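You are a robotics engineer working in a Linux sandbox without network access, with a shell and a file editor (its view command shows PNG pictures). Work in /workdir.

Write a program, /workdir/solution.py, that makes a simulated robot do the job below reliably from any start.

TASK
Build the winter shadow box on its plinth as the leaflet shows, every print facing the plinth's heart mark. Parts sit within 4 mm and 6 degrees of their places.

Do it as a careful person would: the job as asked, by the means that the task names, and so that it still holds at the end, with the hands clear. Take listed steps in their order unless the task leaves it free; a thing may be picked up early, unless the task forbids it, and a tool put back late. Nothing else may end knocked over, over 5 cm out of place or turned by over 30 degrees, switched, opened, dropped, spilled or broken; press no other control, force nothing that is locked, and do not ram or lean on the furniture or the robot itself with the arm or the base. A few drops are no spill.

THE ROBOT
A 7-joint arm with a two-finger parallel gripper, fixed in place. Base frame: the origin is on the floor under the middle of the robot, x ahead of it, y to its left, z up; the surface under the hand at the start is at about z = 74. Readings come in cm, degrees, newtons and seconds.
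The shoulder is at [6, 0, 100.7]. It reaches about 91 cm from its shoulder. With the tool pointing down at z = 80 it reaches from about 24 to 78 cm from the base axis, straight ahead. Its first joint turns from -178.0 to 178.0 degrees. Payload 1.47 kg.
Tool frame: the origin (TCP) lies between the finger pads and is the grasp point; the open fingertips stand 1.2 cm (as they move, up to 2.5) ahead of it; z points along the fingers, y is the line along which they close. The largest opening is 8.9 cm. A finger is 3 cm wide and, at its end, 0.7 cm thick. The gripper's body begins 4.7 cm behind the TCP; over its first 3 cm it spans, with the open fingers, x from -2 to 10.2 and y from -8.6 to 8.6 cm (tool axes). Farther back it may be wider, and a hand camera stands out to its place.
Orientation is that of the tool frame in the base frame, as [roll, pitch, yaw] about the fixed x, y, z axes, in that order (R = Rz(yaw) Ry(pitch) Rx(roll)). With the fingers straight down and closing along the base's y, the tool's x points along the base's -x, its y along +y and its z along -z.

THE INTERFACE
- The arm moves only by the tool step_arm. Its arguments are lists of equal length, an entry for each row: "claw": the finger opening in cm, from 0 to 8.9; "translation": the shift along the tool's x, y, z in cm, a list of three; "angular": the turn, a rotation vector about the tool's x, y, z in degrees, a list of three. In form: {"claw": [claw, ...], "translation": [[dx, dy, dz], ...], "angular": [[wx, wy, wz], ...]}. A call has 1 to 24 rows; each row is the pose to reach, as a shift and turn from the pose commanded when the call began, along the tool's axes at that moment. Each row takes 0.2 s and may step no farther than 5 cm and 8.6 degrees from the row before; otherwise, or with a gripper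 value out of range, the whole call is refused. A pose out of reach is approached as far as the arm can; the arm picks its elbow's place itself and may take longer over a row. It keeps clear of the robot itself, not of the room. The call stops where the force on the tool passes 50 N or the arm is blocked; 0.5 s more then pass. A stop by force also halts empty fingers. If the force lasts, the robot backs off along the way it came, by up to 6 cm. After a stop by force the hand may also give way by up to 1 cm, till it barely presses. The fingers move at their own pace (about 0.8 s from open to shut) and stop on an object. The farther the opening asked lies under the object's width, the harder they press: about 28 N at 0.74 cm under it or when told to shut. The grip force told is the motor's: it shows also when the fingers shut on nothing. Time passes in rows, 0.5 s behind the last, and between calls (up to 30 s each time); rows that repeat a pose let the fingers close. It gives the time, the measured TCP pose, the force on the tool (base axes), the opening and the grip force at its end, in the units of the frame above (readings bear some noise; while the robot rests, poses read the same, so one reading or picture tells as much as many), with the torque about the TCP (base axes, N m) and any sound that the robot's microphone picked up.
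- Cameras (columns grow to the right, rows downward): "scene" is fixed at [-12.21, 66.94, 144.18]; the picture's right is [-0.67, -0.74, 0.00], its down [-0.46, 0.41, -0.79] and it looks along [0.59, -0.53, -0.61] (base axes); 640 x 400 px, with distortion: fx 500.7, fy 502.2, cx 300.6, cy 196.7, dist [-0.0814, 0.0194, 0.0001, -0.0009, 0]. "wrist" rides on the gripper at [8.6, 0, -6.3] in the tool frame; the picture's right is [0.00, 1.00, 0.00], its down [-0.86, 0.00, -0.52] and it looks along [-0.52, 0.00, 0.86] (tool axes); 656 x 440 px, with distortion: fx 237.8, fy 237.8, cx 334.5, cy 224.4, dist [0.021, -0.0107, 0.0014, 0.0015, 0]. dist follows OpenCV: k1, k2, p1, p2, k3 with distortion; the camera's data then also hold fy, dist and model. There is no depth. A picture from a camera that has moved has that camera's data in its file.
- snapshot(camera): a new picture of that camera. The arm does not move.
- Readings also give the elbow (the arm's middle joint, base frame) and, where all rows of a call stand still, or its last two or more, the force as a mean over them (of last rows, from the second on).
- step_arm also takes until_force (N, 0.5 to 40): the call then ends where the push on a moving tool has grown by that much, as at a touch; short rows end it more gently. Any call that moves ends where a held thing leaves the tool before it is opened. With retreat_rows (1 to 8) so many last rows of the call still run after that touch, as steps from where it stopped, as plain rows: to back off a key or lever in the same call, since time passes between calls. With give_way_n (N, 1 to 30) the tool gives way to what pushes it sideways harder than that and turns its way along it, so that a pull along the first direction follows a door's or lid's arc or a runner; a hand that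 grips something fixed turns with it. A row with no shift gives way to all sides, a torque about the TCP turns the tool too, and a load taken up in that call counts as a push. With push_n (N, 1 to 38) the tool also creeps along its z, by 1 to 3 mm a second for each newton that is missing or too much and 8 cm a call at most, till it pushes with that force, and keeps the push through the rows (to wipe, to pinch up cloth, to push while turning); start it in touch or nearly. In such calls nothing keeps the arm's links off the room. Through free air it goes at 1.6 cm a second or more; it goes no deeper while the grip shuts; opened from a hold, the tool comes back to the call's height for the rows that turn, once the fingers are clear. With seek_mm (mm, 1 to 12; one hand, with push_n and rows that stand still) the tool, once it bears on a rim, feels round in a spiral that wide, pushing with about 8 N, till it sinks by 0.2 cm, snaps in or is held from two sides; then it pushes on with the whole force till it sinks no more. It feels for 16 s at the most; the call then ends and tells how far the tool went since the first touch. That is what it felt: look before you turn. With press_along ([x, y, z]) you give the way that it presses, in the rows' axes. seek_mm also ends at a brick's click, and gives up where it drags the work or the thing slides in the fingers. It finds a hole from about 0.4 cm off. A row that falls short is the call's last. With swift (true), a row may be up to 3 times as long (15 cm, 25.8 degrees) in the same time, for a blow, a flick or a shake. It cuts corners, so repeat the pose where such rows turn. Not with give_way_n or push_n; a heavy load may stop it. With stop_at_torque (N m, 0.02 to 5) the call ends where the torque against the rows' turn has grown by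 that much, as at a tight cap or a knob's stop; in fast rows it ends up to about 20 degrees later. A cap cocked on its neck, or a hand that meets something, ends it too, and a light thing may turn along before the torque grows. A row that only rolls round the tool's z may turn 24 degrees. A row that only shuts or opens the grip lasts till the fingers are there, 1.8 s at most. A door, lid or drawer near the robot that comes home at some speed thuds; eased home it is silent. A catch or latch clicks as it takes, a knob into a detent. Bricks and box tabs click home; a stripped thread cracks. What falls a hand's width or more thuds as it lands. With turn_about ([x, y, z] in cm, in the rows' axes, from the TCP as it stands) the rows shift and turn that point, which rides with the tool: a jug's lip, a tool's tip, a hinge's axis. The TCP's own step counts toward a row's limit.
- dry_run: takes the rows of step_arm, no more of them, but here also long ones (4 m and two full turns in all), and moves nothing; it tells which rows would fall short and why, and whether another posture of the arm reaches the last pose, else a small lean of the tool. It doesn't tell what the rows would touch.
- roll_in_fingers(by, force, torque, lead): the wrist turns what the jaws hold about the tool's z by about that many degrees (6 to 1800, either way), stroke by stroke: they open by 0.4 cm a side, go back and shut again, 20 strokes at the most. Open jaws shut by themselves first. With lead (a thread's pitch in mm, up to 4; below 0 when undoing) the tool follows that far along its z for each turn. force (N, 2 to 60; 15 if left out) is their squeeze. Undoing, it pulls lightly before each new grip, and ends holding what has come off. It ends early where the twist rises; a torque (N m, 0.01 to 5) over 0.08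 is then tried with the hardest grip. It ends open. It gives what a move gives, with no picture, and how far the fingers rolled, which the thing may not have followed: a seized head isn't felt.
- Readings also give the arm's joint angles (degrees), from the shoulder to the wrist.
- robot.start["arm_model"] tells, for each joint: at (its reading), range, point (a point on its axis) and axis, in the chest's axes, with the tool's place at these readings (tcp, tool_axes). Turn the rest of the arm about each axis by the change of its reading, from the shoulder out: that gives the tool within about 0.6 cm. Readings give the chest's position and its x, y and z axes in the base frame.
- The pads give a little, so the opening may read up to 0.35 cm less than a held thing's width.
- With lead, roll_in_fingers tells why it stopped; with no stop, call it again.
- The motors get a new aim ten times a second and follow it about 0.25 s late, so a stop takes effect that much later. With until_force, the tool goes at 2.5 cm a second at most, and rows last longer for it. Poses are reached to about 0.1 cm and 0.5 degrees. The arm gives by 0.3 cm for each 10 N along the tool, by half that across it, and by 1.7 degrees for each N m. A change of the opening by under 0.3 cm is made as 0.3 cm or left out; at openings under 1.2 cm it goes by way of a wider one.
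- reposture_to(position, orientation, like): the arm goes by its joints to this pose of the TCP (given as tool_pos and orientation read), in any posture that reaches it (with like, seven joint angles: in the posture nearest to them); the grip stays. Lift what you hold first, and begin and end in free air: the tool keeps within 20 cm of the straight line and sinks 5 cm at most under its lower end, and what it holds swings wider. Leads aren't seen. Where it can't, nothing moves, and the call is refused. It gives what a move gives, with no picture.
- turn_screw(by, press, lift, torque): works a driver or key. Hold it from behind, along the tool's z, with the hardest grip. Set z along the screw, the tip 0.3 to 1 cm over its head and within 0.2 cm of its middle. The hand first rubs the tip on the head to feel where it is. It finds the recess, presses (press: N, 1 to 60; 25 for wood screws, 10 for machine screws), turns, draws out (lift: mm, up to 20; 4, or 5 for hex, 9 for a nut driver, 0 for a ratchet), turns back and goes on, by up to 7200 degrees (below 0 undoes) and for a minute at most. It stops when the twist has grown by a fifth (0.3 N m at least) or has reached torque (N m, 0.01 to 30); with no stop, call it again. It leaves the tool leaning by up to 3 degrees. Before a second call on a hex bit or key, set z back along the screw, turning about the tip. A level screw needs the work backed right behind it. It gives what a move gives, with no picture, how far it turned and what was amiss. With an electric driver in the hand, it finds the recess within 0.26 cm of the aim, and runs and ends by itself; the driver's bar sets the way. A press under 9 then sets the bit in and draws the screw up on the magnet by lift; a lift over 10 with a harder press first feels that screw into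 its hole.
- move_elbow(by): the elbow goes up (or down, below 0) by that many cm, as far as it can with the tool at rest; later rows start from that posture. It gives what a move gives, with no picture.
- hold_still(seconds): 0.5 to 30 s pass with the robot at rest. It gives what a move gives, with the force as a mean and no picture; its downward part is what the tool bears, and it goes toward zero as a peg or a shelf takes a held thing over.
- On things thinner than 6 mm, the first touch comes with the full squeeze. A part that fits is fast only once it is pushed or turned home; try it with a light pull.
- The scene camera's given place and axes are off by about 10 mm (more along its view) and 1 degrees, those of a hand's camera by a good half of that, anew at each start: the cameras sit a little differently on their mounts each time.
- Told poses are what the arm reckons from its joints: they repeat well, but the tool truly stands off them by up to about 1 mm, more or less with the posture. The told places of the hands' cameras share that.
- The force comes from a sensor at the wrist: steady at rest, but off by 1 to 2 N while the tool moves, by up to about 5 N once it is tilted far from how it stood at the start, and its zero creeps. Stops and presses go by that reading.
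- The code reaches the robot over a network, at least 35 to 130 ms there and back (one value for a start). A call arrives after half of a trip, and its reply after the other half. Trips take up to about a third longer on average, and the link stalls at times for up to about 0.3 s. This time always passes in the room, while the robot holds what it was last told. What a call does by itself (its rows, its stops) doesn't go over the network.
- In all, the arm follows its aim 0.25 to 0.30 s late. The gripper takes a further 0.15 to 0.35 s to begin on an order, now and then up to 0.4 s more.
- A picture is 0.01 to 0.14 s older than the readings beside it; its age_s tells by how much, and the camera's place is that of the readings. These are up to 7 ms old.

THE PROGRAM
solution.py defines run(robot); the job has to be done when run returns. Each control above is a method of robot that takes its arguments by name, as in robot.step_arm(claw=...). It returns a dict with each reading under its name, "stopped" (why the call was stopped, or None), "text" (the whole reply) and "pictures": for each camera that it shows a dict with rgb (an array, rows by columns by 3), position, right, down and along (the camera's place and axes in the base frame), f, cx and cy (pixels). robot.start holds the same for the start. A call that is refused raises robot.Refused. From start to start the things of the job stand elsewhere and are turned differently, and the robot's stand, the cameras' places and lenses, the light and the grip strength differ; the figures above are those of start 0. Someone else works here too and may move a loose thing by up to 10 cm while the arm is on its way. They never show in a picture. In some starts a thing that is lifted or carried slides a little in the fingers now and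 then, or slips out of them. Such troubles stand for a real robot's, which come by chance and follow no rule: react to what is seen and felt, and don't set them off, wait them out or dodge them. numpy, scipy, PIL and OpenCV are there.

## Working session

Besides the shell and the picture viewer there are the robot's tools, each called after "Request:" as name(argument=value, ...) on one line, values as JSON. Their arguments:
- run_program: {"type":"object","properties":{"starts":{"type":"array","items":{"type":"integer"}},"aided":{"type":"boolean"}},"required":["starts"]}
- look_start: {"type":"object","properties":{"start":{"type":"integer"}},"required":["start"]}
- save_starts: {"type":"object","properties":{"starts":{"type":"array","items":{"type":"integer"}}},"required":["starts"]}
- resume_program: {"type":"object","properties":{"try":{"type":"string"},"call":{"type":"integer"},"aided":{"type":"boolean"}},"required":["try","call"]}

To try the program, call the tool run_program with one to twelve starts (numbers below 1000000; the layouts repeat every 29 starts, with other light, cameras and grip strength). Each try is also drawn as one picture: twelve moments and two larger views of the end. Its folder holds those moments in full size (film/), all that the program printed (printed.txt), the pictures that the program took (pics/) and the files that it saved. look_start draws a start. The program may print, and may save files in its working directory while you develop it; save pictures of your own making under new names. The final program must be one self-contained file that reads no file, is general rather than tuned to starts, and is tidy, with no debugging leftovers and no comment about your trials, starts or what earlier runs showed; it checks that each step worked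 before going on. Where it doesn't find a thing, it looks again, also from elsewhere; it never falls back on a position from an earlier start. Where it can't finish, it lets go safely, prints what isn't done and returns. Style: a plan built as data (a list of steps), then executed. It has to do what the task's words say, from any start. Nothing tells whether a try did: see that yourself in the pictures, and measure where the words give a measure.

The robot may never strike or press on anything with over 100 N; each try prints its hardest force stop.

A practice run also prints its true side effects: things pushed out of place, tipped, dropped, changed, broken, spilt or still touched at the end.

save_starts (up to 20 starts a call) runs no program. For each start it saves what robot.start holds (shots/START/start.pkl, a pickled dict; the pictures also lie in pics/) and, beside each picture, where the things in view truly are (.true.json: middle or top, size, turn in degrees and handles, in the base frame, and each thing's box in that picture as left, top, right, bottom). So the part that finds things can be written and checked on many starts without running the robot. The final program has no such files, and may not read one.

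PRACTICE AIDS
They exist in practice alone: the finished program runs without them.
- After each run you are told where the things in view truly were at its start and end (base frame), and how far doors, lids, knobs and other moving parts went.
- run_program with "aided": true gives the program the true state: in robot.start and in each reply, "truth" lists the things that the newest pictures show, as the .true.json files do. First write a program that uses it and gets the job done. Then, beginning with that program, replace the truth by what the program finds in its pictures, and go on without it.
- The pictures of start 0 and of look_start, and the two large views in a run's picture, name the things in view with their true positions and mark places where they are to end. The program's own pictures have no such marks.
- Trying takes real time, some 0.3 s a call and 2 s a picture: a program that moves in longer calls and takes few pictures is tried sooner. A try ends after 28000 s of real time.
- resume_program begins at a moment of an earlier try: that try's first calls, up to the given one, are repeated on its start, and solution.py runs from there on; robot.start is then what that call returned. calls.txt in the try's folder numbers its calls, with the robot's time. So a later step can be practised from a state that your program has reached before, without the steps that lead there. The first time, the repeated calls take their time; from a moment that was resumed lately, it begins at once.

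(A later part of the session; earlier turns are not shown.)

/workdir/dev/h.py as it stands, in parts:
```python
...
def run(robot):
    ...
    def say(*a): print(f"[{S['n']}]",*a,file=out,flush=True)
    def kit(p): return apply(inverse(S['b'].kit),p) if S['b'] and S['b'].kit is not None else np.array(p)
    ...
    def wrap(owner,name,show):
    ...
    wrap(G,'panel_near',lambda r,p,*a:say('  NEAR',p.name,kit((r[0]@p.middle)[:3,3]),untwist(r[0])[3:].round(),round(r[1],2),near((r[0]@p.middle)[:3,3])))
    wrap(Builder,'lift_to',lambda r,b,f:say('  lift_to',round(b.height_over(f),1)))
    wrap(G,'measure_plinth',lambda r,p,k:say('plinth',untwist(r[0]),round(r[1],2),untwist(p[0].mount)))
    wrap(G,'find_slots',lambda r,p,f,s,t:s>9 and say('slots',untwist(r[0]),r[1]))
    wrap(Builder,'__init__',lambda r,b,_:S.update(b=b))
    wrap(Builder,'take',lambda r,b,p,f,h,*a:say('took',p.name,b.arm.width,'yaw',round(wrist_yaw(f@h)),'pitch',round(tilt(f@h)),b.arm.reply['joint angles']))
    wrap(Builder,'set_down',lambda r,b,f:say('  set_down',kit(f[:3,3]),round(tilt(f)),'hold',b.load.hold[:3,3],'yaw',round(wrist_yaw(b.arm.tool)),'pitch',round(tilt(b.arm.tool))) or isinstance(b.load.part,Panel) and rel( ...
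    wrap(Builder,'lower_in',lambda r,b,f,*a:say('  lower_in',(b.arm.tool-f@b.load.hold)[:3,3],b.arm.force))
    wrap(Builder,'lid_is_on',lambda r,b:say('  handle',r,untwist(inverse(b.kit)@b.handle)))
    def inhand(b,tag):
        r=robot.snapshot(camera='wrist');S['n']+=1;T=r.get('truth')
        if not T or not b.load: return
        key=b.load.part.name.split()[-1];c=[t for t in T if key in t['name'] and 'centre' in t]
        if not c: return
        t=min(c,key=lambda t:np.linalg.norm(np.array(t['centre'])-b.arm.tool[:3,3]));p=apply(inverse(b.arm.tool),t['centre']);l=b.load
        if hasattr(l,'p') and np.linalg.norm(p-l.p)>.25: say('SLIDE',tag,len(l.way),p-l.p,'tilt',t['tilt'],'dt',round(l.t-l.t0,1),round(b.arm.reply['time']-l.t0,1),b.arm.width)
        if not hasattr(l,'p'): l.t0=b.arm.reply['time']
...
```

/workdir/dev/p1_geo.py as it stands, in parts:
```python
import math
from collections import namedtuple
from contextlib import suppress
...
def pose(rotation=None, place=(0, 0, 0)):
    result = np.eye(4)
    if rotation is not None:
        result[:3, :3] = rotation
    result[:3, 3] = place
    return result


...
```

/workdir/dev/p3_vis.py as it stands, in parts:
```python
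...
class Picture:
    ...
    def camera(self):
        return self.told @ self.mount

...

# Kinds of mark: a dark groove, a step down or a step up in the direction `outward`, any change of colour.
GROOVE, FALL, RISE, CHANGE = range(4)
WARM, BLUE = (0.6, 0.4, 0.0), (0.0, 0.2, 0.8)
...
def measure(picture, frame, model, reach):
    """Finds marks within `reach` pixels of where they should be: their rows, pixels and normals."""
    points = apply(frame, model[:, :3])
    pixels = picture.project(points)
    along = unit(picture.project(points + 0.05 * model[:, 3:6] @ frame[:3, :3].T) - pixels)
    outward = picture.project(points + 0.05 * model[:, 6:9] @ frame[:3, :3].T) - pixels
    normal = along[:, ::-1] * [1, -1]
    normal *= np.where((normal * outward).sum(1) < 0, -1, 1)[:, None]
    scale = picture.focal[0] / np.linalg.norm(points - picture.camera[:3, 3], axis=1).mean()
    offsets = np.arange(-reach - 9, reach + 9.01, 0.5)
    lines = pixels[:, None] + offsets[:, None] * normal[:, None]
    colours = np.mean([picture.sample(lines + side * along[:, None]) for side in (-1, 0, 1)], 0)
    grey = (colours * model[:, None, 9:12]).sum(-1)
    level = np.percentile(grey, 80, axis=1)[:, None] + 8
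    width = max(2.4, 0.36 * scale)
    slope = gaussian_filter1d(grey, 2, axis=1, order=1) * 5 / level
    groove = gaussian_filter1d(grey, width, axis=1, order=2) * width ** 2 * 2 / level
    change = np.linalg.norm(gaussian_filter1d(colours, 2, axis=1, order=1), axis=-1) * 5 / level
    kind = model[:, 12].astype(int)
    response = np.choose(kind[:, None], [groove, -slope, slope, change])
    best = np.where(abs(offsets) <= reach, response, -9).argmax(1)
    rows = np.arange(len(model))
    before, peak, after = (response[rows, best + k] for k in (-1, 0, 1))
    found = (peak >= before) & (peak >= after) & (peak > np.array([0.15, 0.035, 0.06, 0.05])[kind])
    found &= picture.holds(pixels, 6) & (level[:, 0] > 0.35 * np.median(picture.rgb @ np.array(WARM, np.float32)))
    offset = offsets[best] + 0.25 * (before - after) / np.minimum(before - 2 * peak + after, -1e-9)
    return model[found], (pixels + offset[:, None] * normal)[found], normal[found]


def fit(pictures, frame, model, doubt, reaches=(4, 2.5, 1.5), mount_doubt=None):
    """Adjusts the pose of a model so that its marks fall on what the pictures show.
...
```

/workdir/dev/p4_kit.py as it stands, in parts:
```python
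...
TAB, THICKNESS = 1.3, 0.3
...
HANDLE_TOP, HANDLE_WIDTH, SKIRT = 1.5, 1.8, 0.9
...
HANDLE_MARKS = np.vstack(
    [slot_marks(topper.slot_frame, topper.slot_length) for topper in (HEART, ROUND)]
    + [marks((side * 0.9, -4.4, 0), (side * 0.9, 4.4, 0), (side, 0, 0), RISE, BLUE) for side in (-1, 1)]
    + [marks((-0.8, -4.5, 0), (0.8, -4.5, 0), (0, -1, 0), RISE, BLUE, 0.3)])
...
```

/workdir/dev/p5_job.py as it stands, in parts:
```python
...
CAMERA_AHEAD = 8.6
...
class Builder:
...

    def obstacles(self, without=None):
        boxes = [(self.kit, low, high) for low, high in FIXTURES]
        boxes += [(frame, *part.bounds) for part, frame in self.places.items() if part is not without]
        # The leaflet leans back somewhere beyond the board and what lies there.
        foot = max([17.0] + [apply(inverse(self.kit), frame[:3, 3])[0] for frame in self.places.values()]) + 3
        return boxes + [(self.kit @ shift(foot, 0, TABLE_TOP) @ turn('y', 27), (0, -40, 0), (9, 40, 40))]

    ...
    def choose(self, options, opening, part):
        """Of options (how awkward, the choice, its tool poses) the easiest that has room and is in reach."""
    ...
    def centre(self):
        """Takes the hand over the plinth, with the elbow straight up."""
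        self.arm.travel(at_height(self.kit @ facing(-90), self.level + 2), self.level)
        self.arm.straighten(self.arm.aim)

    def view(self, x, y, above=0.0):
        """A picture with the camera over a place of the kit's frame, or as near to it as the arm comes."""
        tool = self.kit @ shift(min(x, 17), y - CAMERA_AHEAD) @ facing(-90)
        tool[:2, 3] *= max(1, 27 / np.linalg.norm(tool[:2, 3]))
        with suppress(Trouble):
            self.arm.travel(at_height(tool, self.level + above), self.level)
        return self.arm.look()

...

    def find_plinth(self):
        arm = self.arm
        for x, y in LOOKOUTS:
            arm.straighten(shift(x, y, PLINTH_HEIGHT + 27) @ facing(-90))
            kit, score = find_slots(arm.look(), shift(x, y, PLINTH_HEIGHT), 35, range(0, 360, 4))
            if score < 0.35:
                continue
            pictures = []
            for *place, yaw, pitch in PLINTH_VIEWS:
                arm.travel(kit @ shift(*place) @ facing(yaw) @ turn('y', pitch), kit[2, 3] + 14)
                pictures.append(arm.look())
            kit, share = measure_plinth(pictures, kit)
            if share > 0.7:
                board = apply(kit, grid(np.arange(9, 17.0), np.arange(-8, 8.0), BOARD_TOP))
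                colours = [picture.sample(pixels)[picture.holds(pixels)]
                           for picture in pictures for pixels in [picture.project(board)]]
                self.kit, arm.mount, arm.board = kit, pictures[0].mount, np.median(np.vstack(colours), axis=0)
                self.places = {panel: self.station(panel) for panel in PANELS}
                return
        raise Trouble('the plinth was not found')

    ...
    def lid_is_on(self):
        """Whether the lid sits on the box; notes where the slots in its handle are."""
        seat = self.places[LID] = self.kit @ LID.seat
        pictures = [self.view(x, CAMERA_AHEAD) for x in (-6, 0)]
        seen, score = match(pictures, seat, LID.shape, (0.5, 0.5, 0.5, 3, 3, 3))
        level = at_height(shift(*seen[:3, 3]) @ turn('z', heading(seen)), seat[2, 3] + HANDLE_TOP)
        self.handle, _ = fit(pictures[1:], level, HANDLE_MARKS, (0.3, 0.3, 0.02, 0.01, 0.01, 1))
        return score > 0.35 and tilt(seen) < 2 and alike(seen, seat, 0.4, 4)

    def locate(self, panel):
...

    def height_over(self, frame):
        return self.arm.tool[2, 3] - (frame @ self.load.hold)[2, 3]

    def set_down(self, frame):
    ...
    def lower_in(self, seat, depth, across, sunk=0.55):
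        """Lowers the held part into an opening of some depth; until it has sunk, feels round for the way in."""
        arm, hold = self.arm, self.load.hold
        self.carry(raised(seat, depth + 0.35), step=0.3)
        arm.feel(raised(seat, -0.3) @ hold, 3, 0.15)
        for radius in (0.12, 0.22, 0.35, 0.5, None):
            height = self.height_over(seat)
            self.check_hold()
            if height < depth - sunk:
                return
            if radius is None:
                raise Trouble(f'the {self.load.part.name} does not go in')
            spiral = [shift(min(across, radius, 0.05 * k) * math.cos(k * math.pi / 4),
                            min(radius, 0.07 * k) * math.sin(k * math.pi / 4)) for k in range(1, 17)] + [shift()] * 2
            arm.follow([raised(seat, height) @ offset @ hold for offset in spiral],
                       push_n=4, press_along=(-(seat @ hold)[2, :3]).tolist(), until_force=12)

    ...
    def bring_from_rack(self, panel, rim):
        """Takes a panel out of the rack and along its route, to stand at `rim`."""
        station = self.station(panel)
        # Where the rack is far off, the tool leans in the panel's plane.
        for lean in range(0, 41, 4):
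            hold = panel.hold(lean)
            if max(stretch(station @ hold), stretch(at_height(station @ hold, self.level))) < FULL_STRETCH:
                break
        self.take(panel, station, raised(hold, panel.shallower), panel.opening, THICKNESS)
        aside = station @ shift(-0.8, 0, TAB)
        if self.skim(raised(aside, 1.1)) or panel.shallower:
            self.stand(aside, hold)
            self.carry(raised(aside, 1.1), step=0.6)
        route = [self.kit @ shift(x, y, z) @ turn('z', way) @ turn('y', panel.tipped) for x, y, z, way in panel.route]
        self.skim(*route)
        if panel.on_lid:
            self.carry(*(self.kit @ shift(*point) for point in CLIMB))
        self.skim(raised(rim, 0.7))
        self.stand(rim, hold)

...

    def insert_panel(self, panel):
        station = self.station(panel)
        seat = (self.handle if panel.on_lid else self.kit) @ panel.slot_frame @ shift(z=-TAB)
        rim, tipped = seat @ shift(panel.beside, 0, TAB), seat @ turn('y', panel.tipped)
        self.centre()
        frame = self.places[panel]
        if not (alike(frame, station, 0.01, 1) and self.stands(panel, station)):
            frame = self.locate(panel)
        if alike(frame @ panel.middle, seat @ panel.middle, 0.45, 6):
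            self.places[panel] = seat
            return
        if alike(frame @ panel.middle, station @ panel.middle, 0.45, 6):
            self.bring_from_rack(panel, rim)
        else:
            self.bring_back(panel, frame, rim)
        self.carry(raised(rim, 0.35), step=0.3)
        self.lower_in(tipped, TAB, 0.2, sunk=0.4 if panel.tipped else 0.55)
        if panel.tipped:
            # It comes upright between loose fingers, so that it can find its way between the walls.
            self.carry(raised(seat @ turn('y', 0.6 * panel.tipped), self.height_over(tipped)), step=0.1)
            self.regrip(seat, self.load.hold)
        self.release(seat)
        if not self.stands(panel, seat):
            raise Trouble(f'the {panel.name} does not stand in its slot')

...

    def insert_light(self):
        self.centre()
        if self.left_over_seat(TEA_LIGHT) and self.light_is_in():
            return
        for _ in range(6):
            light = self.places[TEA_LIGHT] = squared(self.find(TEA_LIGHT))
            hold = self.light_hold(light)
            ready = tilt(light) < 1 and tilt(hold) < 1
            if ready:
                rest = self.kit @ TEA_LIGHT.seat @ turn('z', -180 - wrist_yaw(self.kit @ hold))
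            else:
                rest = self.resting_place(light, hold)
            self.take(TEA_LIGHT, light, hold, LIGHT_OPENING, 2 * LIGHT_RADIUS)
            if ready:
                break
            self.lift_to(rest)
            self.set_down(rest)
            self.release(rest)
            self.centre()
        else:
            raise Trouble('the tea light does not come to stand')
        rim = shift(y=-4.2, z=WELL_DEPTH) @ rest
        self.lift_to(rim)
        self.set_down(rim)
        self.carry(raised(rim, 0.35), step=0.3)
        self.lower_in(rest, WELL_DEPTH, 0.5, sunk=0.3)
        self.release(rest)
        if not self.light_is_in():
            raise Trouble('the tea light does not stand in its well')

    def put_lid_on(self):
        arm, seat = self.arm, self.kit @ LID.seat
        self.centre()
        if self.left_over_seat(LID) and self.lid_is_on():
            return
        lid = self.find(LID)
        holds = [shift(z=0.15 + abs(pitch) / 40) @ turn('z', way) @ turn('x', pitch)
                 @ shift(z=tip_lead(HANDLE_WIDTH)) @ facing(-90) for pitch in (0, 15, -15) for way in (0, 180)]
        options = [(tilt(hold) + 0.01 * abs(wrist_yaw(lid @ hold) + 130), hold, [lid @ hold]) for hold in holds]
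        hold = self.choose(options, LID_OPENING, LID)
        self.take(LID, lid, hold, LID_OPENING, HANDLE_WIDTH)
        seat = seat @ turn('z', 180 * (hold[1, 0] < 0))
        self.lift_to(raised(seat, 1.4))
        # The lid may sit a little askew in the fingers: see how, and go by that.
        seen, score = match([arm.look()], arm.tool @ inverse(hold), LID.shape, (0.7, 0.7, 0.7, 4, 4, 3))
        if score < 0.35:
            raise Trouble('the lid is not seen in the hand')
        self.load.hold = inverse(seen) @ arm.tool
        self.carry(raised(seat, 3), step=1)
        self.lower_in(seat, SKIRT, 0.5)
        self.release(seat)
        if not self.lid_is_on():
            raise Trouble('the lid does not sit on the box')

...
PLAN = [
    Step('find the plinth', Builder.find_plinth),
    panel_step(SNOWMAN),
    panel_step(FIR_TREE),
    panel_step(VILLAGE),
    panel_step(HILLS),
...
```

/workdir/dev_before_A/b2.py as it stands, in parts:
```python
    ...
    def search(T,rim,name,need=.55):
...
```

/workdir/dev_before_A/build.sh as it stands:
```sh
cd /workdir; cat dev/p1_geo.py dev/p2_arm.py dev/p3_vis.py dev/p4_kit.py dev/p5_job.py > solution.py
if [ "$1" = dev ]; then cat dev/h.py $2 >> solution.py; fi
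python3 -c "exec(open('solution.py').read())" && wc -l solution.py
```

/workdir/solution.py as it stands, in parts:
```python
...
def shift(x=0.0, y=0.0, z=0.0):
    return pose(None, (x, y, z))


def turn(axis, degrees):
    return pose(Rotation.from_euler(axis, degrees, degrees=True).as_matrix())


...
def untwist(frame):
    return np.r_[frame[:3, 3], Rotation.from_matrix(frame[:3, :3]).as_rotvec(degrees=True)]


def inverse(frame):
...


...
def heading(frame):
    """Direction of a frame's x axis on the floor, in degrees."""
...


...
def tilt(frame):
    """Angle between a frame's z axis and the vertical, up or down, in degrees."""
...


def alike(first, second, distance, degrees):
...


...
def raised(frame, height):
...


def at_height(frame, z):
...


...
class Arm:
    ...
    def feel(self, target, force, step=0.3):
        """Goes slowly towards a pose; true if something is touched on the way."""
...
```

```bash
cd /workdir && python3 - <<'EOF'
import re
def sub(path, old, new):
    s=open(path).read(); assert s.count(old)==1,(path,old,s.count(old)); open(path,'w').write(s.replace(old,new))
J='dev/p5_job.py'
sub(J,'''        """Whether the lid sits on the box; notes where the slots in its handle are."""''','''        """Whether the lid sits on the box; notes about where its handle is."""''')
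sub(J,'''        level = at_height(shift(*seen[:3, 3]) @ turn('z', heading(seen)), seat[2, 3] + HANDLE_TOP)
        self.handle, _ = fit(pictures[1:], level, HANDLE_MARKS, (0.3, 0.3, 0.02, 0.01, 0.01, 1))
        return score > 0.35 and tilt(seen) < 2 and alike(seen, seat, 0.4, 4)
''','''        self.handle = at_height(shift(*seen[:3, 3]) @ turn('z', heading(seen)), seat[2, 3] + HANDLE_TOP)
        return score > 0.35 and tilt(seen) < 2 and alike(seen, seat, 0.4, 4)

    def measure_handle(self):
        """The pose of the top of the lid's handle, which shifts as the lid has some play on the box."""
        self.handle, _ = fit([self.view(0, CAMERA_AHEAD)], self.handle, HANDLE_MARKS, (0.3, 0.3, 0.02, 0.01, 0.01, 1))
        return self.handle
''')
sub(J,'''        station = self.station(panel)
        seat = (self.handle if panel.on_lid else self.kit) @ panel.slot_frame @ shift(z=-TAB)
        rim, tipped = seat @ shift(panel.beside, 0, TAB), seat @ turn('y', panel.tipped)
        self.centre()
        frame = self.places[panel]
''','''        self.centre()
        seat = (self.measure_handle() if panel.on_lid else self.kit) @ panel.slot_frame @ shift(z=-TAB)
        rim, tipped = seat @ shift(panel.beside, 0, TAB), seat @ turn('y', panel.tipped)
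        station, frame = self.station(panel), self.places[panel]
''')
sub(J,'''        for radius in (0.12, 0.22, 0.35, 0.5, None):
            height = self.height_over(seat)
''','''        for radius in (0.12, 0.22, 0.35, 0.5, None):
            if 0.2 < depth - self.height_over(seat) <= sunk:
                arm.feel(raised(arm.aim, -depth), 4, 0.15)
            height = self.height_over(seat)
''')
V='dev/p3_vis.py'
sub(V,'''# Kinds of mark: a dark groove, a step down or a step up in the direction `outward`, any change of colour.
GROOVE, FALL, RISE, CHANGE = range(4)''','''# Kinds of mark: a dark groove, or a step up in brightness in the direction `outward`.
GROOVE, RISE = range(2)''')
sub(V,'''    change = np.linalg.norm(gaussian_filter1d(colours, 2, axis=1, order=1), axis=-1) * 5 / level
    kind = model[:, 12].astype(int)
    response = np.choose(kind[:, None], [groove, -slope, slope, change])
''','''    is_groove = model[:, 12] == GROOVE
    response = np.where(is_groove[:, None], groove, slope)
''')
sub(V,'''(peak > np.array([0.15, 0.035, 0.06, 0.05])[kind])''','''(peak > np.where(is_groove, 0.15, 0.06))''')
H='dev/h.py'
sub(H,'''    wrap(Builder,'lid_is_on',lambda r,b:say('  handle',r,untwist(inverse(b.kit)@b.handle)))''',
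'''    wrap(Builder,'lid_is_on',lambda r,b:say('  lid_on',r,untwist(inverse(b.kit)@b.handle)))
    wrap(Builder,'measure_handle',lambda r,b:say('  HANDLE',untwist(inverse(b.kit)@r),[(kit(t['centre']),t['yaw']) for t in S['truth'] if 'lid' in t['name'] and 'centre' in t]))''')
EOF
bash dev/build.sh; awk 'length>120{print FILENAME": "FNR": "length}' solution.py; python3 -m pyflakes solution.py 2>&1 | head; python3 - <<'EOF'
import ast,re
s=open('/workdir/solution.py').read()
t=ast.parse(s)
names=set()
for n in ast.walk(t):
    if isinstance(n,(ast.FunctionDef,ast.ClassDef)): names.add(n.name)
    if isinstance(n,ast.Name) and isinstance(n.ctx,ast.Store): names.add(n.id)
    if isinstance(n,ast.alias): names.add((n.asname or n.name))
    if isinstance(n,ast.arg): names.add(n.arg)
    if isinstance(n,ast.Attribute) and isinstance(n.ctx,ast.Store): names.add(n.attr)
for n in sorted(names):
    c=len(re.findall(r'\b'+re.escape(n)+r'\b',s))
    if c<2: print('unused',n)
EOF
grep -n -B1 -A1 '^# -----' solution.py | head -40
```

```text
1262 solution.py
python3.13: No module named pyflakes
14-
15:# ---------------------------------------------------------------- geometry
16-
--
108-
109:# ---------------------------------------------------------------- the arm
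110-
--
263-
264:# ---------------------------------------------------------------- pictures and model fitting
265-
--
494-
495:# ---------------------------------------------------------------- the kit
496-# The kit's frame lies in the middle of the plinth's top, with x pointing away from the heart mark.
--
651-
652:# ---------------------------------------------------------------- finding things
653-
--
761-
762:# ---------------------------------------------------------------- the work
763-
--
1214-
1215:# ---------------------------------------------------------------- the plan
1216-
```

```bash
cd /workdir && python3 - <<'EOF'
def sub(path, old, new):
    s=open(path).read(); assert s.count(old)==1,(path,old,s.count(old)); open(path,'w').write(s.replace(old,new))
sub('dev/p1_geo.py','import math\n','''"""Builds the winter shadow box on its plinth, in the order of the leaflet.

The plinth is found by its pattern of slots, which also calibrates the hand camera. The panels are taken from
their racks, the tea light and the lid from wherever they are seen. Each part is set down beside its place, to
feel how it sits in the fingers, then lowered in by touch and checked in a picture. The steps are listed in PLAN.

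Lengths are in cm and angles in degrees; a pose or frame is a 4 by 4 matrix.
"""
import math
''')
J='dev/p5_job.py'
sub(J,'''    def find_plinth(self):
''','''    def find_plinth(self):
        """Finds the plinth, and with it the camera's mount, the board's colour and the racks."""
''')
sub(J,'''    def insert_panel(self, panel):
''','''    def insert_panel(self, panel):
        """Takes a panel from wherever it is and sets it in its slot."""
''')
sub(J,'''    def insert_light(self):
''','''    def insert_light(self):
        """Stands the tea light up, if it leans or lies, and sets it in its well."""
''')
sub(J,'''    def put_lid_on(self):
''','''    def put_lid_on(self):
        """Takes the lid by its handle and sets it on the box."""
''')
sub(J,'''    def height_over(self, frame):
''','''    def height_over(self, frame):
        """How far the held part is above a pose."""
''')
sub(J,'''    def obstacles(self, without=None):
''','''    def obstacles(self, without=None):
        """Boxes round the fixtures, the parts and the leaflet."""
''')
import re
for p in ('dev/p3_vis.py','dev/p4_kit.py','dev/p2_arm.py','dev/p1_geo.py','dev/p5_job.py'):
    s=open(p).read().strip('\n')+'\n'
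    open(p,'w').write(s if 'p1' in p else '\n\n'+s)
EOF
bash dev/build.sh; awk 'length>120{print FILENAME": "FNR": "length}' solution.py; python3 - <<'EOF'
import re
s=open('/workdir/solution.py').read()
print('triple blank',[s[:m.start()].count('\n') for m in re.finditer(r'\n\n\n\n',s)])
print([l for l in s.split('\n') if re.search(r'\b(start \d|run \d|trial|layout|debug|truth|open\()',l)])
EOF
bash dev/build.sh dev; python3 -c "print([(s,s%29) for s in range(296,308)])"
```

```text
1276 solution.py
triple blank []
[]
1371 solution.py
[(296, 6), (297, 7), (298, 8), (299, 9), (300, 10), (301, 11), (302, 12), (303, 13), (304, 14), (305, 15), (306, 16), (307, 17)]
```

Request:
run_program(starts=[296,297,298,299,300,302,303,304,306,309,316,313], aided=true)

```text
start 296: the program ran to its end; ended at 830 s after 432 calls; force stops 0; side effects: none; picture: runs/036_start296/film.png
truly, at the start (base frame, cm): night sky panel middle [61.7, 46.5, 80.5], turned -90.0 degrees; snowy hills panel middle [53.2, 46.5, 78.9], turned -90.0 degrees; village panel middle [48.7, 46.5, 78.7], turned -90.0 degrees; fir tree middle [43.2, 50.5, 78.2], turned -90.0 degrees; snowman middle [43.2, 42.5, 78.0], turned -90.0 degrees; side wall middle [56.7, 7.5, 80.5], turned -90.0 degrees; side wall middle [61.7, 7.5, 80.5], turned -90.0 degrees; window frame middle [57.5, 46.5, 80.5], turned -90.0 degrees; heart topper middle [37.7, 50.5, 77.8], turned -90.0 degrees; round topper middle [37.7, 42.5, 77.8], turned -90.0 degrees; battery tea light middle [57.8, 22.4, 77.3], turned -146.0 degrees; shadow box lid middle [40.9, -0.6, 76.2], turned -166.0 degrees; slotted plinth middle [46.2, 27.0, 76.0], turned -90.0 degrees; folded teal t-shirt middle [68.2, -13.4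, 77.0], turned -89.0 degrees; folded teal t-shirt middle [68.8, -12.8, 75.0], turned -91.0 degrees
truly, at the end (base frame, cm): snowman middle [42.8, 23.7, 78.4], turned -90.0 degrees; side wall middle [46.3, 33.8, 80.9], turned 180.0 degrees; side wall middle [46.3, 20.3, 80.9], turned 180.0 degrees; window frame middle [40.6, 27.0, 80.9], turned -90.0 degrees; heart topper middle [46.4, 29.6, 89.1], turned -91.0 degrees; round topper middle [46.3, 24.8, 89.1], turned -90.0 degrees; shadow box lid middle [46.3, 27.2, 86.6], turned -90.0 degrees; slotted plinth middle [46.2, 27.0, 76.0], turned -90.0 degrees; shadow box kit board middle [49.2, 27.0, 75.3], turned -90.0 degrees
put the lid on: the fingers missed the lid
The shadow box is built.

start 297: the program ran to its end; ended at 1040 s after 574 calls; force stops 0; side effects: none; picture: runs/036_start297/film.png
truly, at the start (base frame, cm): night sky panel middle [61.7, 36.5, 80.5], turned -90.0 degrees; snowy hills panel middle [53.2, 36.5, 78.9], turned -90.0 degrees; village panel middle [48.7, 36.5, 78.7], turned -90.0 degrees; fir tree middle [43.2, 40.5, 78.2], turned -90.0 degrees; snowman middle [43.2, 32.5, 78.0], turned -90.0 degrees; side wall middle [56.7, -2.5, 80.5], turned -90.0 degrees; side wall middle [61.7, -2.5, 80.5], turned -90.0 degrees; window frame middle [57.5, 36.5, 80.5], turned -90.0 degrees; heart topper middle [37.7, 40.5, 77.8], turned -90.0 degrees; round topper middle [37.7, 32.5, 77.8], turned -90.0 degrees; battery tea light middle [62.9, 23.6, 77.3], turned -35.0 degrees; shadow box lid middle [47.6, -1.9, 76.4], turned -102.0 degrees; folded teal t-shirt middle [68.2, -23.4, 77.0], turned -89.0 degrees; folded teal t-shirt middle [68.8, -22.8,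 75.0], turned -91.0 degrees; slotted plinth middle [46.2, 17.0, 76.0], turned -90.0 degrees
truly, at the end (base frame, cm): village panel middle [44.8, 17.0, 79.1], turned -90.0 degrees; fir tree middle [42.8, 20.3, 78.6], turned -90.0 degrees; snowman middle [42.7, 13.6, 78.4], turned -90.0 degrees; side wall middle [46.2, 23.7, 80.9], turned -180.0 degrees; side wall middle [46.2, 10.2, 80.9], turned -180.0 degrees; window frame middle [40.6, 17.0, 80.9], turned -90.0 degrees; heart topper middle [46.3, 19.4, 89.1], turned -91.0 degrees; round topper middle [46.3, 14.6, 89.1], turned -90.0 degrees; shadow box lid middle [46.3, 17.0, 86.6], turned -90.0 degrees; slotted plinth middle [46.2, 17.0, 76.0], turned -90.0 degrees; shadow box kit board middle [49.2, 17.0, 75.3], turned -90.0 degrees; shadow box leaflet middle [79.3, 22.1, 87.3], turned -86.0 degrees
set the heart topper in its slot: the heart topper does not go in
set the heart topper in its slot: the heart topper slipped out
set the heart topper in its slot: the heart topper slipped out
The shadow box is built.

start 298: the program ran to its end; ended at 744 s after 381 calls; force stops 0; side effects: none; picture: runs/036_start298/film.png
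truly, at the start (base frame, cm): night sky panel middle [61.7, 46.5, 80.5], turned -90.0 degrees; snowy hills panel middle [53.2, 46.5, 78.9], turned -90.0 degrees; village panel middle [48.7, 46.5, 78.7], turned -90.0 degrees; fir tree middle [43.2, 50.5, 78.2], turned -90.0 degrees; snowman middle [43.2, 42.5, 78.0], turned -90.0 degrees; side wall middle [56.7, 7.5, 80.5], turned -90.0 degrees; side wall middle [61.7, 7.5, 80.5], turned -90.0 degrees; window frame middle [57.5, 46.5, 80.5], turned -90.0 degrees; heart topper middle [37.7, 50.5, 77.8], turned -90.0 degrees; round topper middle [37.7, 42.5, 77.8], turned -90.0 degrees; battery tea light middle [63.2, 24.1, 77.3], turned 178.0 degrees; shadow box lid middle [42.1, 4.0, 76.4], turned 93.0 degrees; slotted plinth middle [46.2, 27.0, 76.0], turned -90.0 degrees; shadow box kit board middle [49.2, 27.0, 75.3], turned -90.0 degrees
truly, at the end (base frame, cm): village panel middle [44.7, 27.0, 79.1], turned -90.0 degrees; fir tree middle [42.8, 30.4, 78.6], turned -90.0 degrees; snowman middle [42.7, 23.6, 78.4], turned -90.0 degrees; side wall middle [46.1, 33.7, 80.9], turned 180.0 degrees; side wall middle [46.1, 20.2, 80.9], turned 180.0 degrees; window frame middle [40.5, 26.9, 80.9], turned -90.0 degrees; heart topper middle [46.1, 29.4, 89.1], turned -90.0 degrees; round topper middle [46.1, 24.6, 89.1], turned -90.0 degrees; shadow box lid middle [46.1, 27.0, 86.5], turned 90.0 degrees; slotted plinth middle [46.1, 27.0, 76.0], turned -90.0 degrees; shadow box kit board middle [49.2, 27.0, 75.3], turned -90.0 degrees; shadow box leaflet middle [79.0, 32.4, 87.3], turned -89.0 degrees
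The shadow box is built.

start 299: the program ran to its end; ended at 764 s after 381 calls; force stops 0; side effects: none; picture: runs/036_start299/film.png
truly, at the start (base frame, cm): night sky panel middle [61.7, 46.5, 80.5], turned -90.0 degrees; snowy hills panel middle [53.2, 46.5, 78.9], turned -90.0 degrees; village panel middle [48.7, 46.5, 78.7], turned -90.0 degrees; fir tree middle [43.2, 50.5, 78.2], turned -90.0 degrees; snowman middle [43.2, 42.5, 78.0], turned -90.0 degrees; side wall middle [56.7, 7.5, 80.5], turned -90.0 degrees; side wall middle [61.7, 7.5, 80.5], turned -90.0 degrees; window frame middle [57.5, 46.5, 80.5], turned -90.0 degrees; heart topper middle [37.7, 50.5, 77.8], turned -90.0 degrees; round topper middle [37.7, 42.5, 77.8], turned -90.0 degrees; battery tea light middle [59.3, 21.7, 77.3], turned -106.0 degrees; shadow box lid middle [38.3, 1.6, 76.2], turned 5.0 degrees; slotted plinth middle [46.2, 27.0, 76.0], turned -90.0 degrees; shadow box kit board middle [49.2, 27.0, 75.3], turned -90.0 degrees
truly, at the end (base frame, cm): side wall middle [46.2, 33.8, 80.9], turned 180.0 degrees; window frame middle [40.6, 27.1, 80.9], turned -90.0 degrees; heart topper middle [46.4, 29.5, 89.1], turned -90.0 degrees; round topper middle [46.3, 24.7, 89.2], turned -90.0 degrees; shadow box lid middle [46.3, 27.1, 86.6], turned 90.0 degrees; slotted plinth middle [46.2, 27.0, 76.0], turned -90.0 degrees; shadow box kit board middle [49.2, 27.0, 75.3], turned -90.0 degrees; shadow box leaflet middle [79.2, 23.0, 87.3], turned -95.0 degrees
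The shadow box is built.

start 300: the program ran to its end; ended at 733 s after 384 calls; force stops 0; side effects: none; picture: runs/036_start300/film.png
truly, at the start (base frame, cm): night sky panel middle [56.7, 31.5, 80.5], turned -90.0 degrees; snowy hills panel middle [48.2, 31.5, 78.9], turned -90.0 degrees; village panel middle [43.7, 31.5, 78.7], turned -90.0 degrees; fir tree middle [38.2, 35.5, 78.2], turned -90.0 degrees; snowman middle [38.2, 27.5, 78.0], turned -90.0 degrees; side wall middle [51.7, -7.5, 80.5], turned -90.0 degrees; side wall middle [56.7, -7.5, 80.5], turned -90.0 degrees; window frame middle [52.5, 31.5, 80.5], turned -90.0 degrees; heart topper middle [32.7, 35.5, 77.8], turned -90.0 degrees; round topper middle [32.7, 27.5, 77.8], turned -90.0 degrees; battery tea light middle [58.2, 2.8, 77.3], turned -173.0 degrees; shadow box lid middle [36.5, -9.0, 76.4], turned -61.0 degrees; shadow box kit board middle [44.2, 12.0, 75.3], turned -90.0 degrees; slotted plinth middle [41.2, 12.0, 76.0], turned -90.0 degrees
truly, at the end (base frame, cm): side wall middle [41.2, 18.8, 80.9], turned 180.0 degrees; side wall middle [41.2, 5.3, 80.9], turned 180.0 degrees; window frame middle [35.6, 12.0, 80.9], turned -90.0 degrees; heart topper middle [41.3, 14.4, 89.1], turned -90.0 degrees; round topper middle [41.3, 9.6, 89.1], turned -90.0 degrees; shadow box lid middle [41.3, 12.0, 86.6], turned -90.0 degrees; slotted plinth middle [41.2, 12.1, 76.0], turned -90.0 degrees; shadow box kit board middle [44.2, 12.0, 75.3], turned -90.0 degrees; shadow box leaflet middle [72.7, 14.4, 87.3], turned -93.0 degrees
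The shadow box is built.

start 302: the program ran to its end; ended at 758 s after 384 calls; force stops 0; side effects: none; picture: runs/036_start302/film.png
truly, at the start (base frame, cm): night sky panel middle [56.7, 36.5, 80.5], turned -90.0 degrees; snowy hills panel middle [48.2, 36.5, 78.9], turned -90.0 degrees; village panel middle [43.7, 36.5, 78.7], turned -90.0 degrees; fir tree middle [38.2, 40.5, 78.2], turned -90.0 degrees; snowman middle [38.2, 32.5, 78.0], turned -90.0 degrees; side wall middle [51.7, -2.5, 80.5], turned -90.0 degrees; side wall middle [56.7, -2.5, 80.5], turned -90.0 degrees; window frame middle [52.5, 36.5, 80.5], turned -90.0 degrees; heart topper middle [32.7, 40.5, 77.8], turned -90.0 degrees; round topper middle [32.7, 32.5, 77.8], turned -90.0 degrees; battery tea light middle [58.0, 18.9, 77.3], turned 137.0 degrees; shadow box lid middle [35.9, -10.6, 76.4], turned -109.0 degrees; slotted plinth middle [41.2, 17.0, 76.0], turned -90.0 degrees; shadow box kit board middle [44.2, 17.0, 75.3], turned -90.0 degrees
truly, at the end (base frame, cm): side wall middle [41.2, 23.7, 80.9], turned -180.0 degrees; heart topper middle [41.3, 19.4, 89.1], turned -90.0 degrees; round topper middle [41.3, 14.6, 89.1], turned -90.0 degrees; shadow box lid middle [41.3, 17.0, 86.5], turned -90.0 degrees; slotted plinth middle [41.2, 17.0, 76.0], turned -90.0 degrees; shadow box kit board middle [44.2, 17.0, 75.3], turned -90.0 degrees
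The shadow box is built.

start 303: the program ran to its end; ended at 767 s after 392 calls; force stops 0; side effects: none; picture: runs/036_start303/film.png
truly, at the start (base frame, cm): night sky panel middle [51.7, 51.5, 80.5], turned -90.0 degrees; snowy hills panel middle [43.2, 51.5, 78.9], turned -90.0 degrees; village panel middle [38.7, 51.5, 78.7], turned -90.0 degrees; fir tree middle [33.2, 55.5, 78.2], turned -90.0 degrees; snowman middle [33.2, 47.5, 78.0], turned -90.0 degrees; side wall middle [46.7, 12.5, 80.5], turned -90.0 degrees; side wall middle [51.7, 12.5, 80.5], turned -90.0 degrees; window frame middle [47.5, 51.5, 80.5], turned -90.0 degrees; heart topper middle [27.7, 55.5, 77.8], turned -90.0 degrees; round topper middle [27.7, 47.5, 77.8], turned -90.0 degrees; battery tea light middle [48.1, 34.4, 77.3], turned 139.0 degrees; shadow box lid middle [30.9, 9.3, 76.4], turned -135.0 degrees; slotted plinth middle [36.2, 32.0, 76.0], turned -90.0 degrees; shadow box kit board middle [39.2, 32.0, 75.3], turned -90.0 degrees; folded teal t-shirt middle [58.2, -8.4, 77.0], turned -89.0 degrees; folded teal t-shirt middle [58.8, -7.8, 75.0], turned -91.0 degrees
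truly, at the end (base frame, cm): fir tree middle [32.7, 35.4, 78.6], turned -90.0 degrees; snowman middle [32.7, 28.7, 78.4], turned -90.0 degrees; side wall middle [36.2, 38.8, 80.9], turned -180.0 degrees; side wall middle [36.2, 25.3, 80.9], turned -180.0 degrees; window frame middle [30.6, 32.0, 80.9], turned -90.0 degrees; heart topper middle [36.3, 34.6, 89.1], turned -90.0 degrees; round topper middle [36.3, 29.8, 89.1], turned -90.0 degrees; shadow box lid middle [36.3, 32.2, 86.5], turned -90.0 degrees; slotted plinth middle [36.2, 32.0, 76.0], turned -90.0 degrees; shadow box kit board middle [39.2, 32.0, 75.3], turned -90.0 degrees
The shadow box is built.

start 304: the program ran to its end; ended at 737 s after 384 calls; force stops 0; side effects: none; picture: runs/036_start304/film.png
truly, at the start (base frame, cm): night sky panel middle [61.7, 36.5, 80.5], turned -90.0 degrees; snowy hills panel middle [53.2, 36.5, 78.9], turned -90.0 degrees; village panel middle [48.7, 36.5, 78.7], turned -90.0 degrees; fir tree middle [43.2, 40.5, 78.2], turned -90.0 degrees; snowman middle [43.2, 32.5, 78.0], turned -90.0 degrees; side wall middle [56.7, -2.5, 80.5], turned -90.0 degrees; side wall middle [61.7, -2.5, 80.5], turned -90.0 degrees; window frame middle [57.5, 36.5, 80.5], turned -90.0 degrees; heart topper middle [37.7, 40.5, 77.8], turned -90.0 degrees; round topper middle [37.7, 32.5, 77.8], turned -90.0 degrees; battery tea light middle [35.1, 26.1, 77.3], turned -162.0 degrees; shadow box lid middle [41.5, -9.3, 76.4], turned -140.0 degrees; slotted plinth middle [46.2, 17.0, 76.0], turned -90.0 degrees; shadow box kit board middle [49.2, 17.0, 75.3], turned -90.0 degrees; shadow box leaflet middle [80.8, 18.4, 87.3], turned -88.0 degrees
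truly, at the end (base frame, cm): side wall middle [46.2, 23.8, 80.9], turned -180.0 degrees; side wall middle [46.2, 10.3, 80.9], turned -180.0 degrees; window frame middle [40.6, 17.0, 80.9], turned -90.0 degrees; heart topper middle [46.3, 19.4, 89.1], turned -90.0 degrees; round topper middle [46.2, 14.6, 89.1], turned -90.0 degrees; shadow box lid middle [46.3, 17.0, 86.6], turned -90.0 degrees; slotted plinth middle [46.2, 17.0, 76.0], turned -90.0 degrees; shadow box kit board middle [49.2, 17.0, 75.3], turned -90.0 degrees
The shadow box is built.

start 306: the program ran to its end; ended at 858 s after 434 calls; force stops 0; side effects: none; picture: runs/036_start306/film.png
truly, at the start (base frame, cm): night sky panel middle [51.7, 41.5, 80.5], turned -90.0 degrees; snowy hills panel middle [43.2, 41.5, 78.9], turned -90.0 degrees; village panel middle [38.7, 41.5, 78.7], turned -90.0 degrees; fir tree middle [33.2, 45.5, 78.2], turned -90.0 degrees; snowman middle [33.2, 37.5, 78.0], turned -90.0 degrees; side wall middle [46.7, 2.5, 80.5], turned -90.0 degrees; side wall middle [51.7, 2.5, 80.5], turned -90.0 degrees; window frame middle [47.5, 41.5, 80.5], turned -90.0 degrees; heart topper middle [27.7, 45.5, 77.8], turned -90.0 degrees; round topper middle [27.7, 37.5, 77.8], turned -90.0 degrees; battery tea light middle [24.4, 22.4, 77.3], turned 60.0 degrees; shadow box lid middle [30.2, -1.8, 76.4], turned 77.0 degrees; slotted plinth middle [36.2, 22.0, 76.0], turned -90.0 degrees; shadow box kit board middle [39.2, 22.0, 75.3], turned -90.0 degrees; shadow box leaflet middle [69.0, 21.4, 87.3], turned -93.0 degrees; folded teal t-shirt middle [58.2, -18.4, 77.0], turned -89.0 degrees
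truly, at the end (base frame, cm): snowman middle [32.8, 18.6, 78.4], turned -90.0 degrees; side wall middle [36.2, 28.8, 80.9], turned 180.0 degrees; side wall middle [36.2, 15.3, 80.9], turned 180.0 degrees; window frame middle [30.6, 22.0, 80.9], turned -90.0 degrees; heart topper middle [36.4, 24.5, 89.1], turned -90.0 degrees; round topper middle [36.4, 19.7, 89.1], turned -90.0 degrees; shadow box lid middle [36.4, 22.1, 86.5], turned 90.0 degrees; slotted plinth middle [36.2, 22.1, 76.0], turned -90.0 degrees; shadow box kit board middle [39.2, 22.0, 75.3], turned -90.0 degrees; shadow box leaflet middle [69.0, 21.4, 87.3], turned -93.0 degrees
put the lid on: the arm stopped: stopped in row 6: the held thing left the tool; the commanded pose is now the measured one
The shadow box is built.

start 309: the program ran to its end; ended at 768 s after 397 calls; force stops 0; side effects: none; picture: runs/036_start309/film.png
truly, at the start (base frame, cm): night sky panel middle [51.7, 41.5, 80.5], turned -90.0 degrees; snowy hills panel middle [43.2, 41.5, 78.9], turned -90.0 degrees; village panel middle [38.7, 41.5, 78.7], turned -90.0 degrees; fir tree middle [33.2, 45.5, 78.2], turned -90.0 degrees; snowman middle [33.2, 37.5, 78.0], turned -90.0 degrees; side wall middle [46.7, 2.5, 80.5], turned -90.0 degrees; side wall middle [51.7, 2.5, 80.5], turned -90.0 degrees; window frame middle [47.5, 41.5, 80.5], turned -90.0 degrees; heart topper middle [27.7, 45.5, 77.8], turned -90.0 degrees; round topper middle [27.7, 37.5, 77.8], turned -90.0 degrees; battery tea light middle [50.1, 26.6, 77.3], turned 66.0 degrees; shadow box lid middle [28.9, 3.2, 76.4], turned 12.0 degrees; slotted plinth middle [36.2, 22.0, 76.0], turned -90.0 degrees; shadow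 box kit board middle [39.2, 22.0, 75.3], turned -90.0 degrees
truly, at the end (base frame, cm): side wall middle [36.3, 28.7, 80.9], turned -180.0 degrees; side wall middle [36.2, 15.2, 80.9], turned 180.0 degrees; window frame middle [30.6, 22.0, 80.9], turned -90.0 degrees; heart topper middle [36.3, 24.4, 89.1], turned -90.0 degrees; round topper middle [36.3, 19.6, 89.1], turned -90.0 degrees; shadow box lid middle [36.3, 22.0, 86.5], turned 90.0 degrees; slotted plinth middle [36.2, 22.0, 76.0], turned -90.0 degrees; shadow box kit board middle [39.2, 22.0, 75.3], turned -90.0 degrees
The shadow box is built.

start 316: the program ran to its end; ended at 791 s after 419 calls; force stops 0; side effects: none; picture: runs/036_start316/film.png
truly, at the start (base frame, cm): night sky panel middle [66.7, 41.5, 80.5], turned -90.0 degrees; snowy hills panel middle [58.2, 41.5, 78.9], turned -90.0 degrees; village panel middle [53.7, 41.5, 78.7], turned -90.0 degrees; fir tree middle [48.2, 45.5, 78.2], turned -90.0 degrees; snowman middle [48.2, 37.5, 78.0], turned -90.0 degrees; side wall middle [61.7, 2.5, 80.5], turned -90.0 degrees; side wall middle [66.7, 2.5, 80.5], turned -90.0 degrees; window frame middle [62.5, 41.5, 80.5], turned -90.0 degrees; heart topper middle [42.7, 45.5, 77.8], turned -90.0 degrees; round topper middle [42.7, 37.5, 77.8], turned -90.0 degrees; battery tea light middle [63.3, 31.1, 77.3], turned 41.0 degrees; shadow box lid middle [42.4, 1.3, 76.4], turned 95.0 degrees; slotted plinth middle [51.2, 22.0, 76.0], turned -90.0 degrees; shadow box kit board middle [54.2, 22.0, 75.3], turned -90.0 degrees
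truly, at the end (base frame, cm): village panel middle [49.8, 22.1, 79.1], turned -90.0 degrees; fir tree middle [47.8, 25.5, 78.6], turned -90.0 degrees; snowman middle [47.8, 18.7, 78.4], turned -90.0 degrees; side wall middle [51.2, 28.8, 80.9], turned -180.0 degrees; side wall middle [51.2, 15.3, 80.9], turned -180.0 degrees; window frame middle [45.6, 22.0, 80.9], turned -90.0 degrees; heart topper middle [51.2, 24.4, 89.1], turned -90.0 degrees; round topper middle [51.2, 19.6, 89.1], turned -90.0 degrees; shadow box lid middle [51.2, 22.0, 86.5], turned 90.0 degrees; slotted plinth middle [51.2, 22.0, 76.0], turned -90.0 degrees; shadow box kit board middle [54.2, 22.0, 75.3], turned -90.0 degrees
The shadow box is built.

start 313: the program ran to its end; ended at 784 s after 402 calls; force stops 0; side effects: none; picture: runs/036_start313/film.png
truly, at the start (base frame, cm): night sky panel middle [51.7, 36.5, 80.5], turned -90.0 degrees; snowy hills panel middle [43.2, 36.5, 78.9], turned -90.0 degrees; village panel middle [38.7, 36.5, 78.7], turned -90.0 degrees; fir tree middle [33.2, 40.5, 78.2], turned -90.0 degrees; snowman middle [33.2, 32.5, 78.0], turned -90.0 degrees; side wall middle [46.7, -2.5, 80.5], turned -90.0 degrees; side wall middle [51.7, -2.5, 80.5], turned -90.0 degrees; window frame middle [47.5, 36.5, 80.5], turned -90.0 degrees; heart topper middle [27.7, 40.5, 77.8], turned -90.0 degrees; round topper middle [27.7, 32.5, 77.8], turned -90.0 degrees; battery tea light middle [27.2, 5.6, 77.3], turned 92.0 degrees; shadow box lid middle [29.3, -8.0, 76.4], turned -103.0 degrees
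truly, at the end (base frame, cm): side wall middle [36.2, 23.7, 80.9], turned -180.0 degrees; window frame middle [30.6, 17.0, 80.9], turned -90.0 degrees; heart topper middle [36.1, 19.5, 89.1], turned -90.0 degrees; round topper middle [36.1, 14.7, 89.1], turned -90.0 degrees; shadow box lid middle [36.1, 17.1, 86.5], turned -90.0 degrees; slotted plinth middle [36.2, 17.0, 76.0], turned -90.0 degrees; shadow box kit board middle [39.2, 17.0, 75.3], turned -90.0 degrees; shadow box leaflet middle [66.9, 22.5, 87.3], turned -88.0 degrees
The shadow box is built.
```

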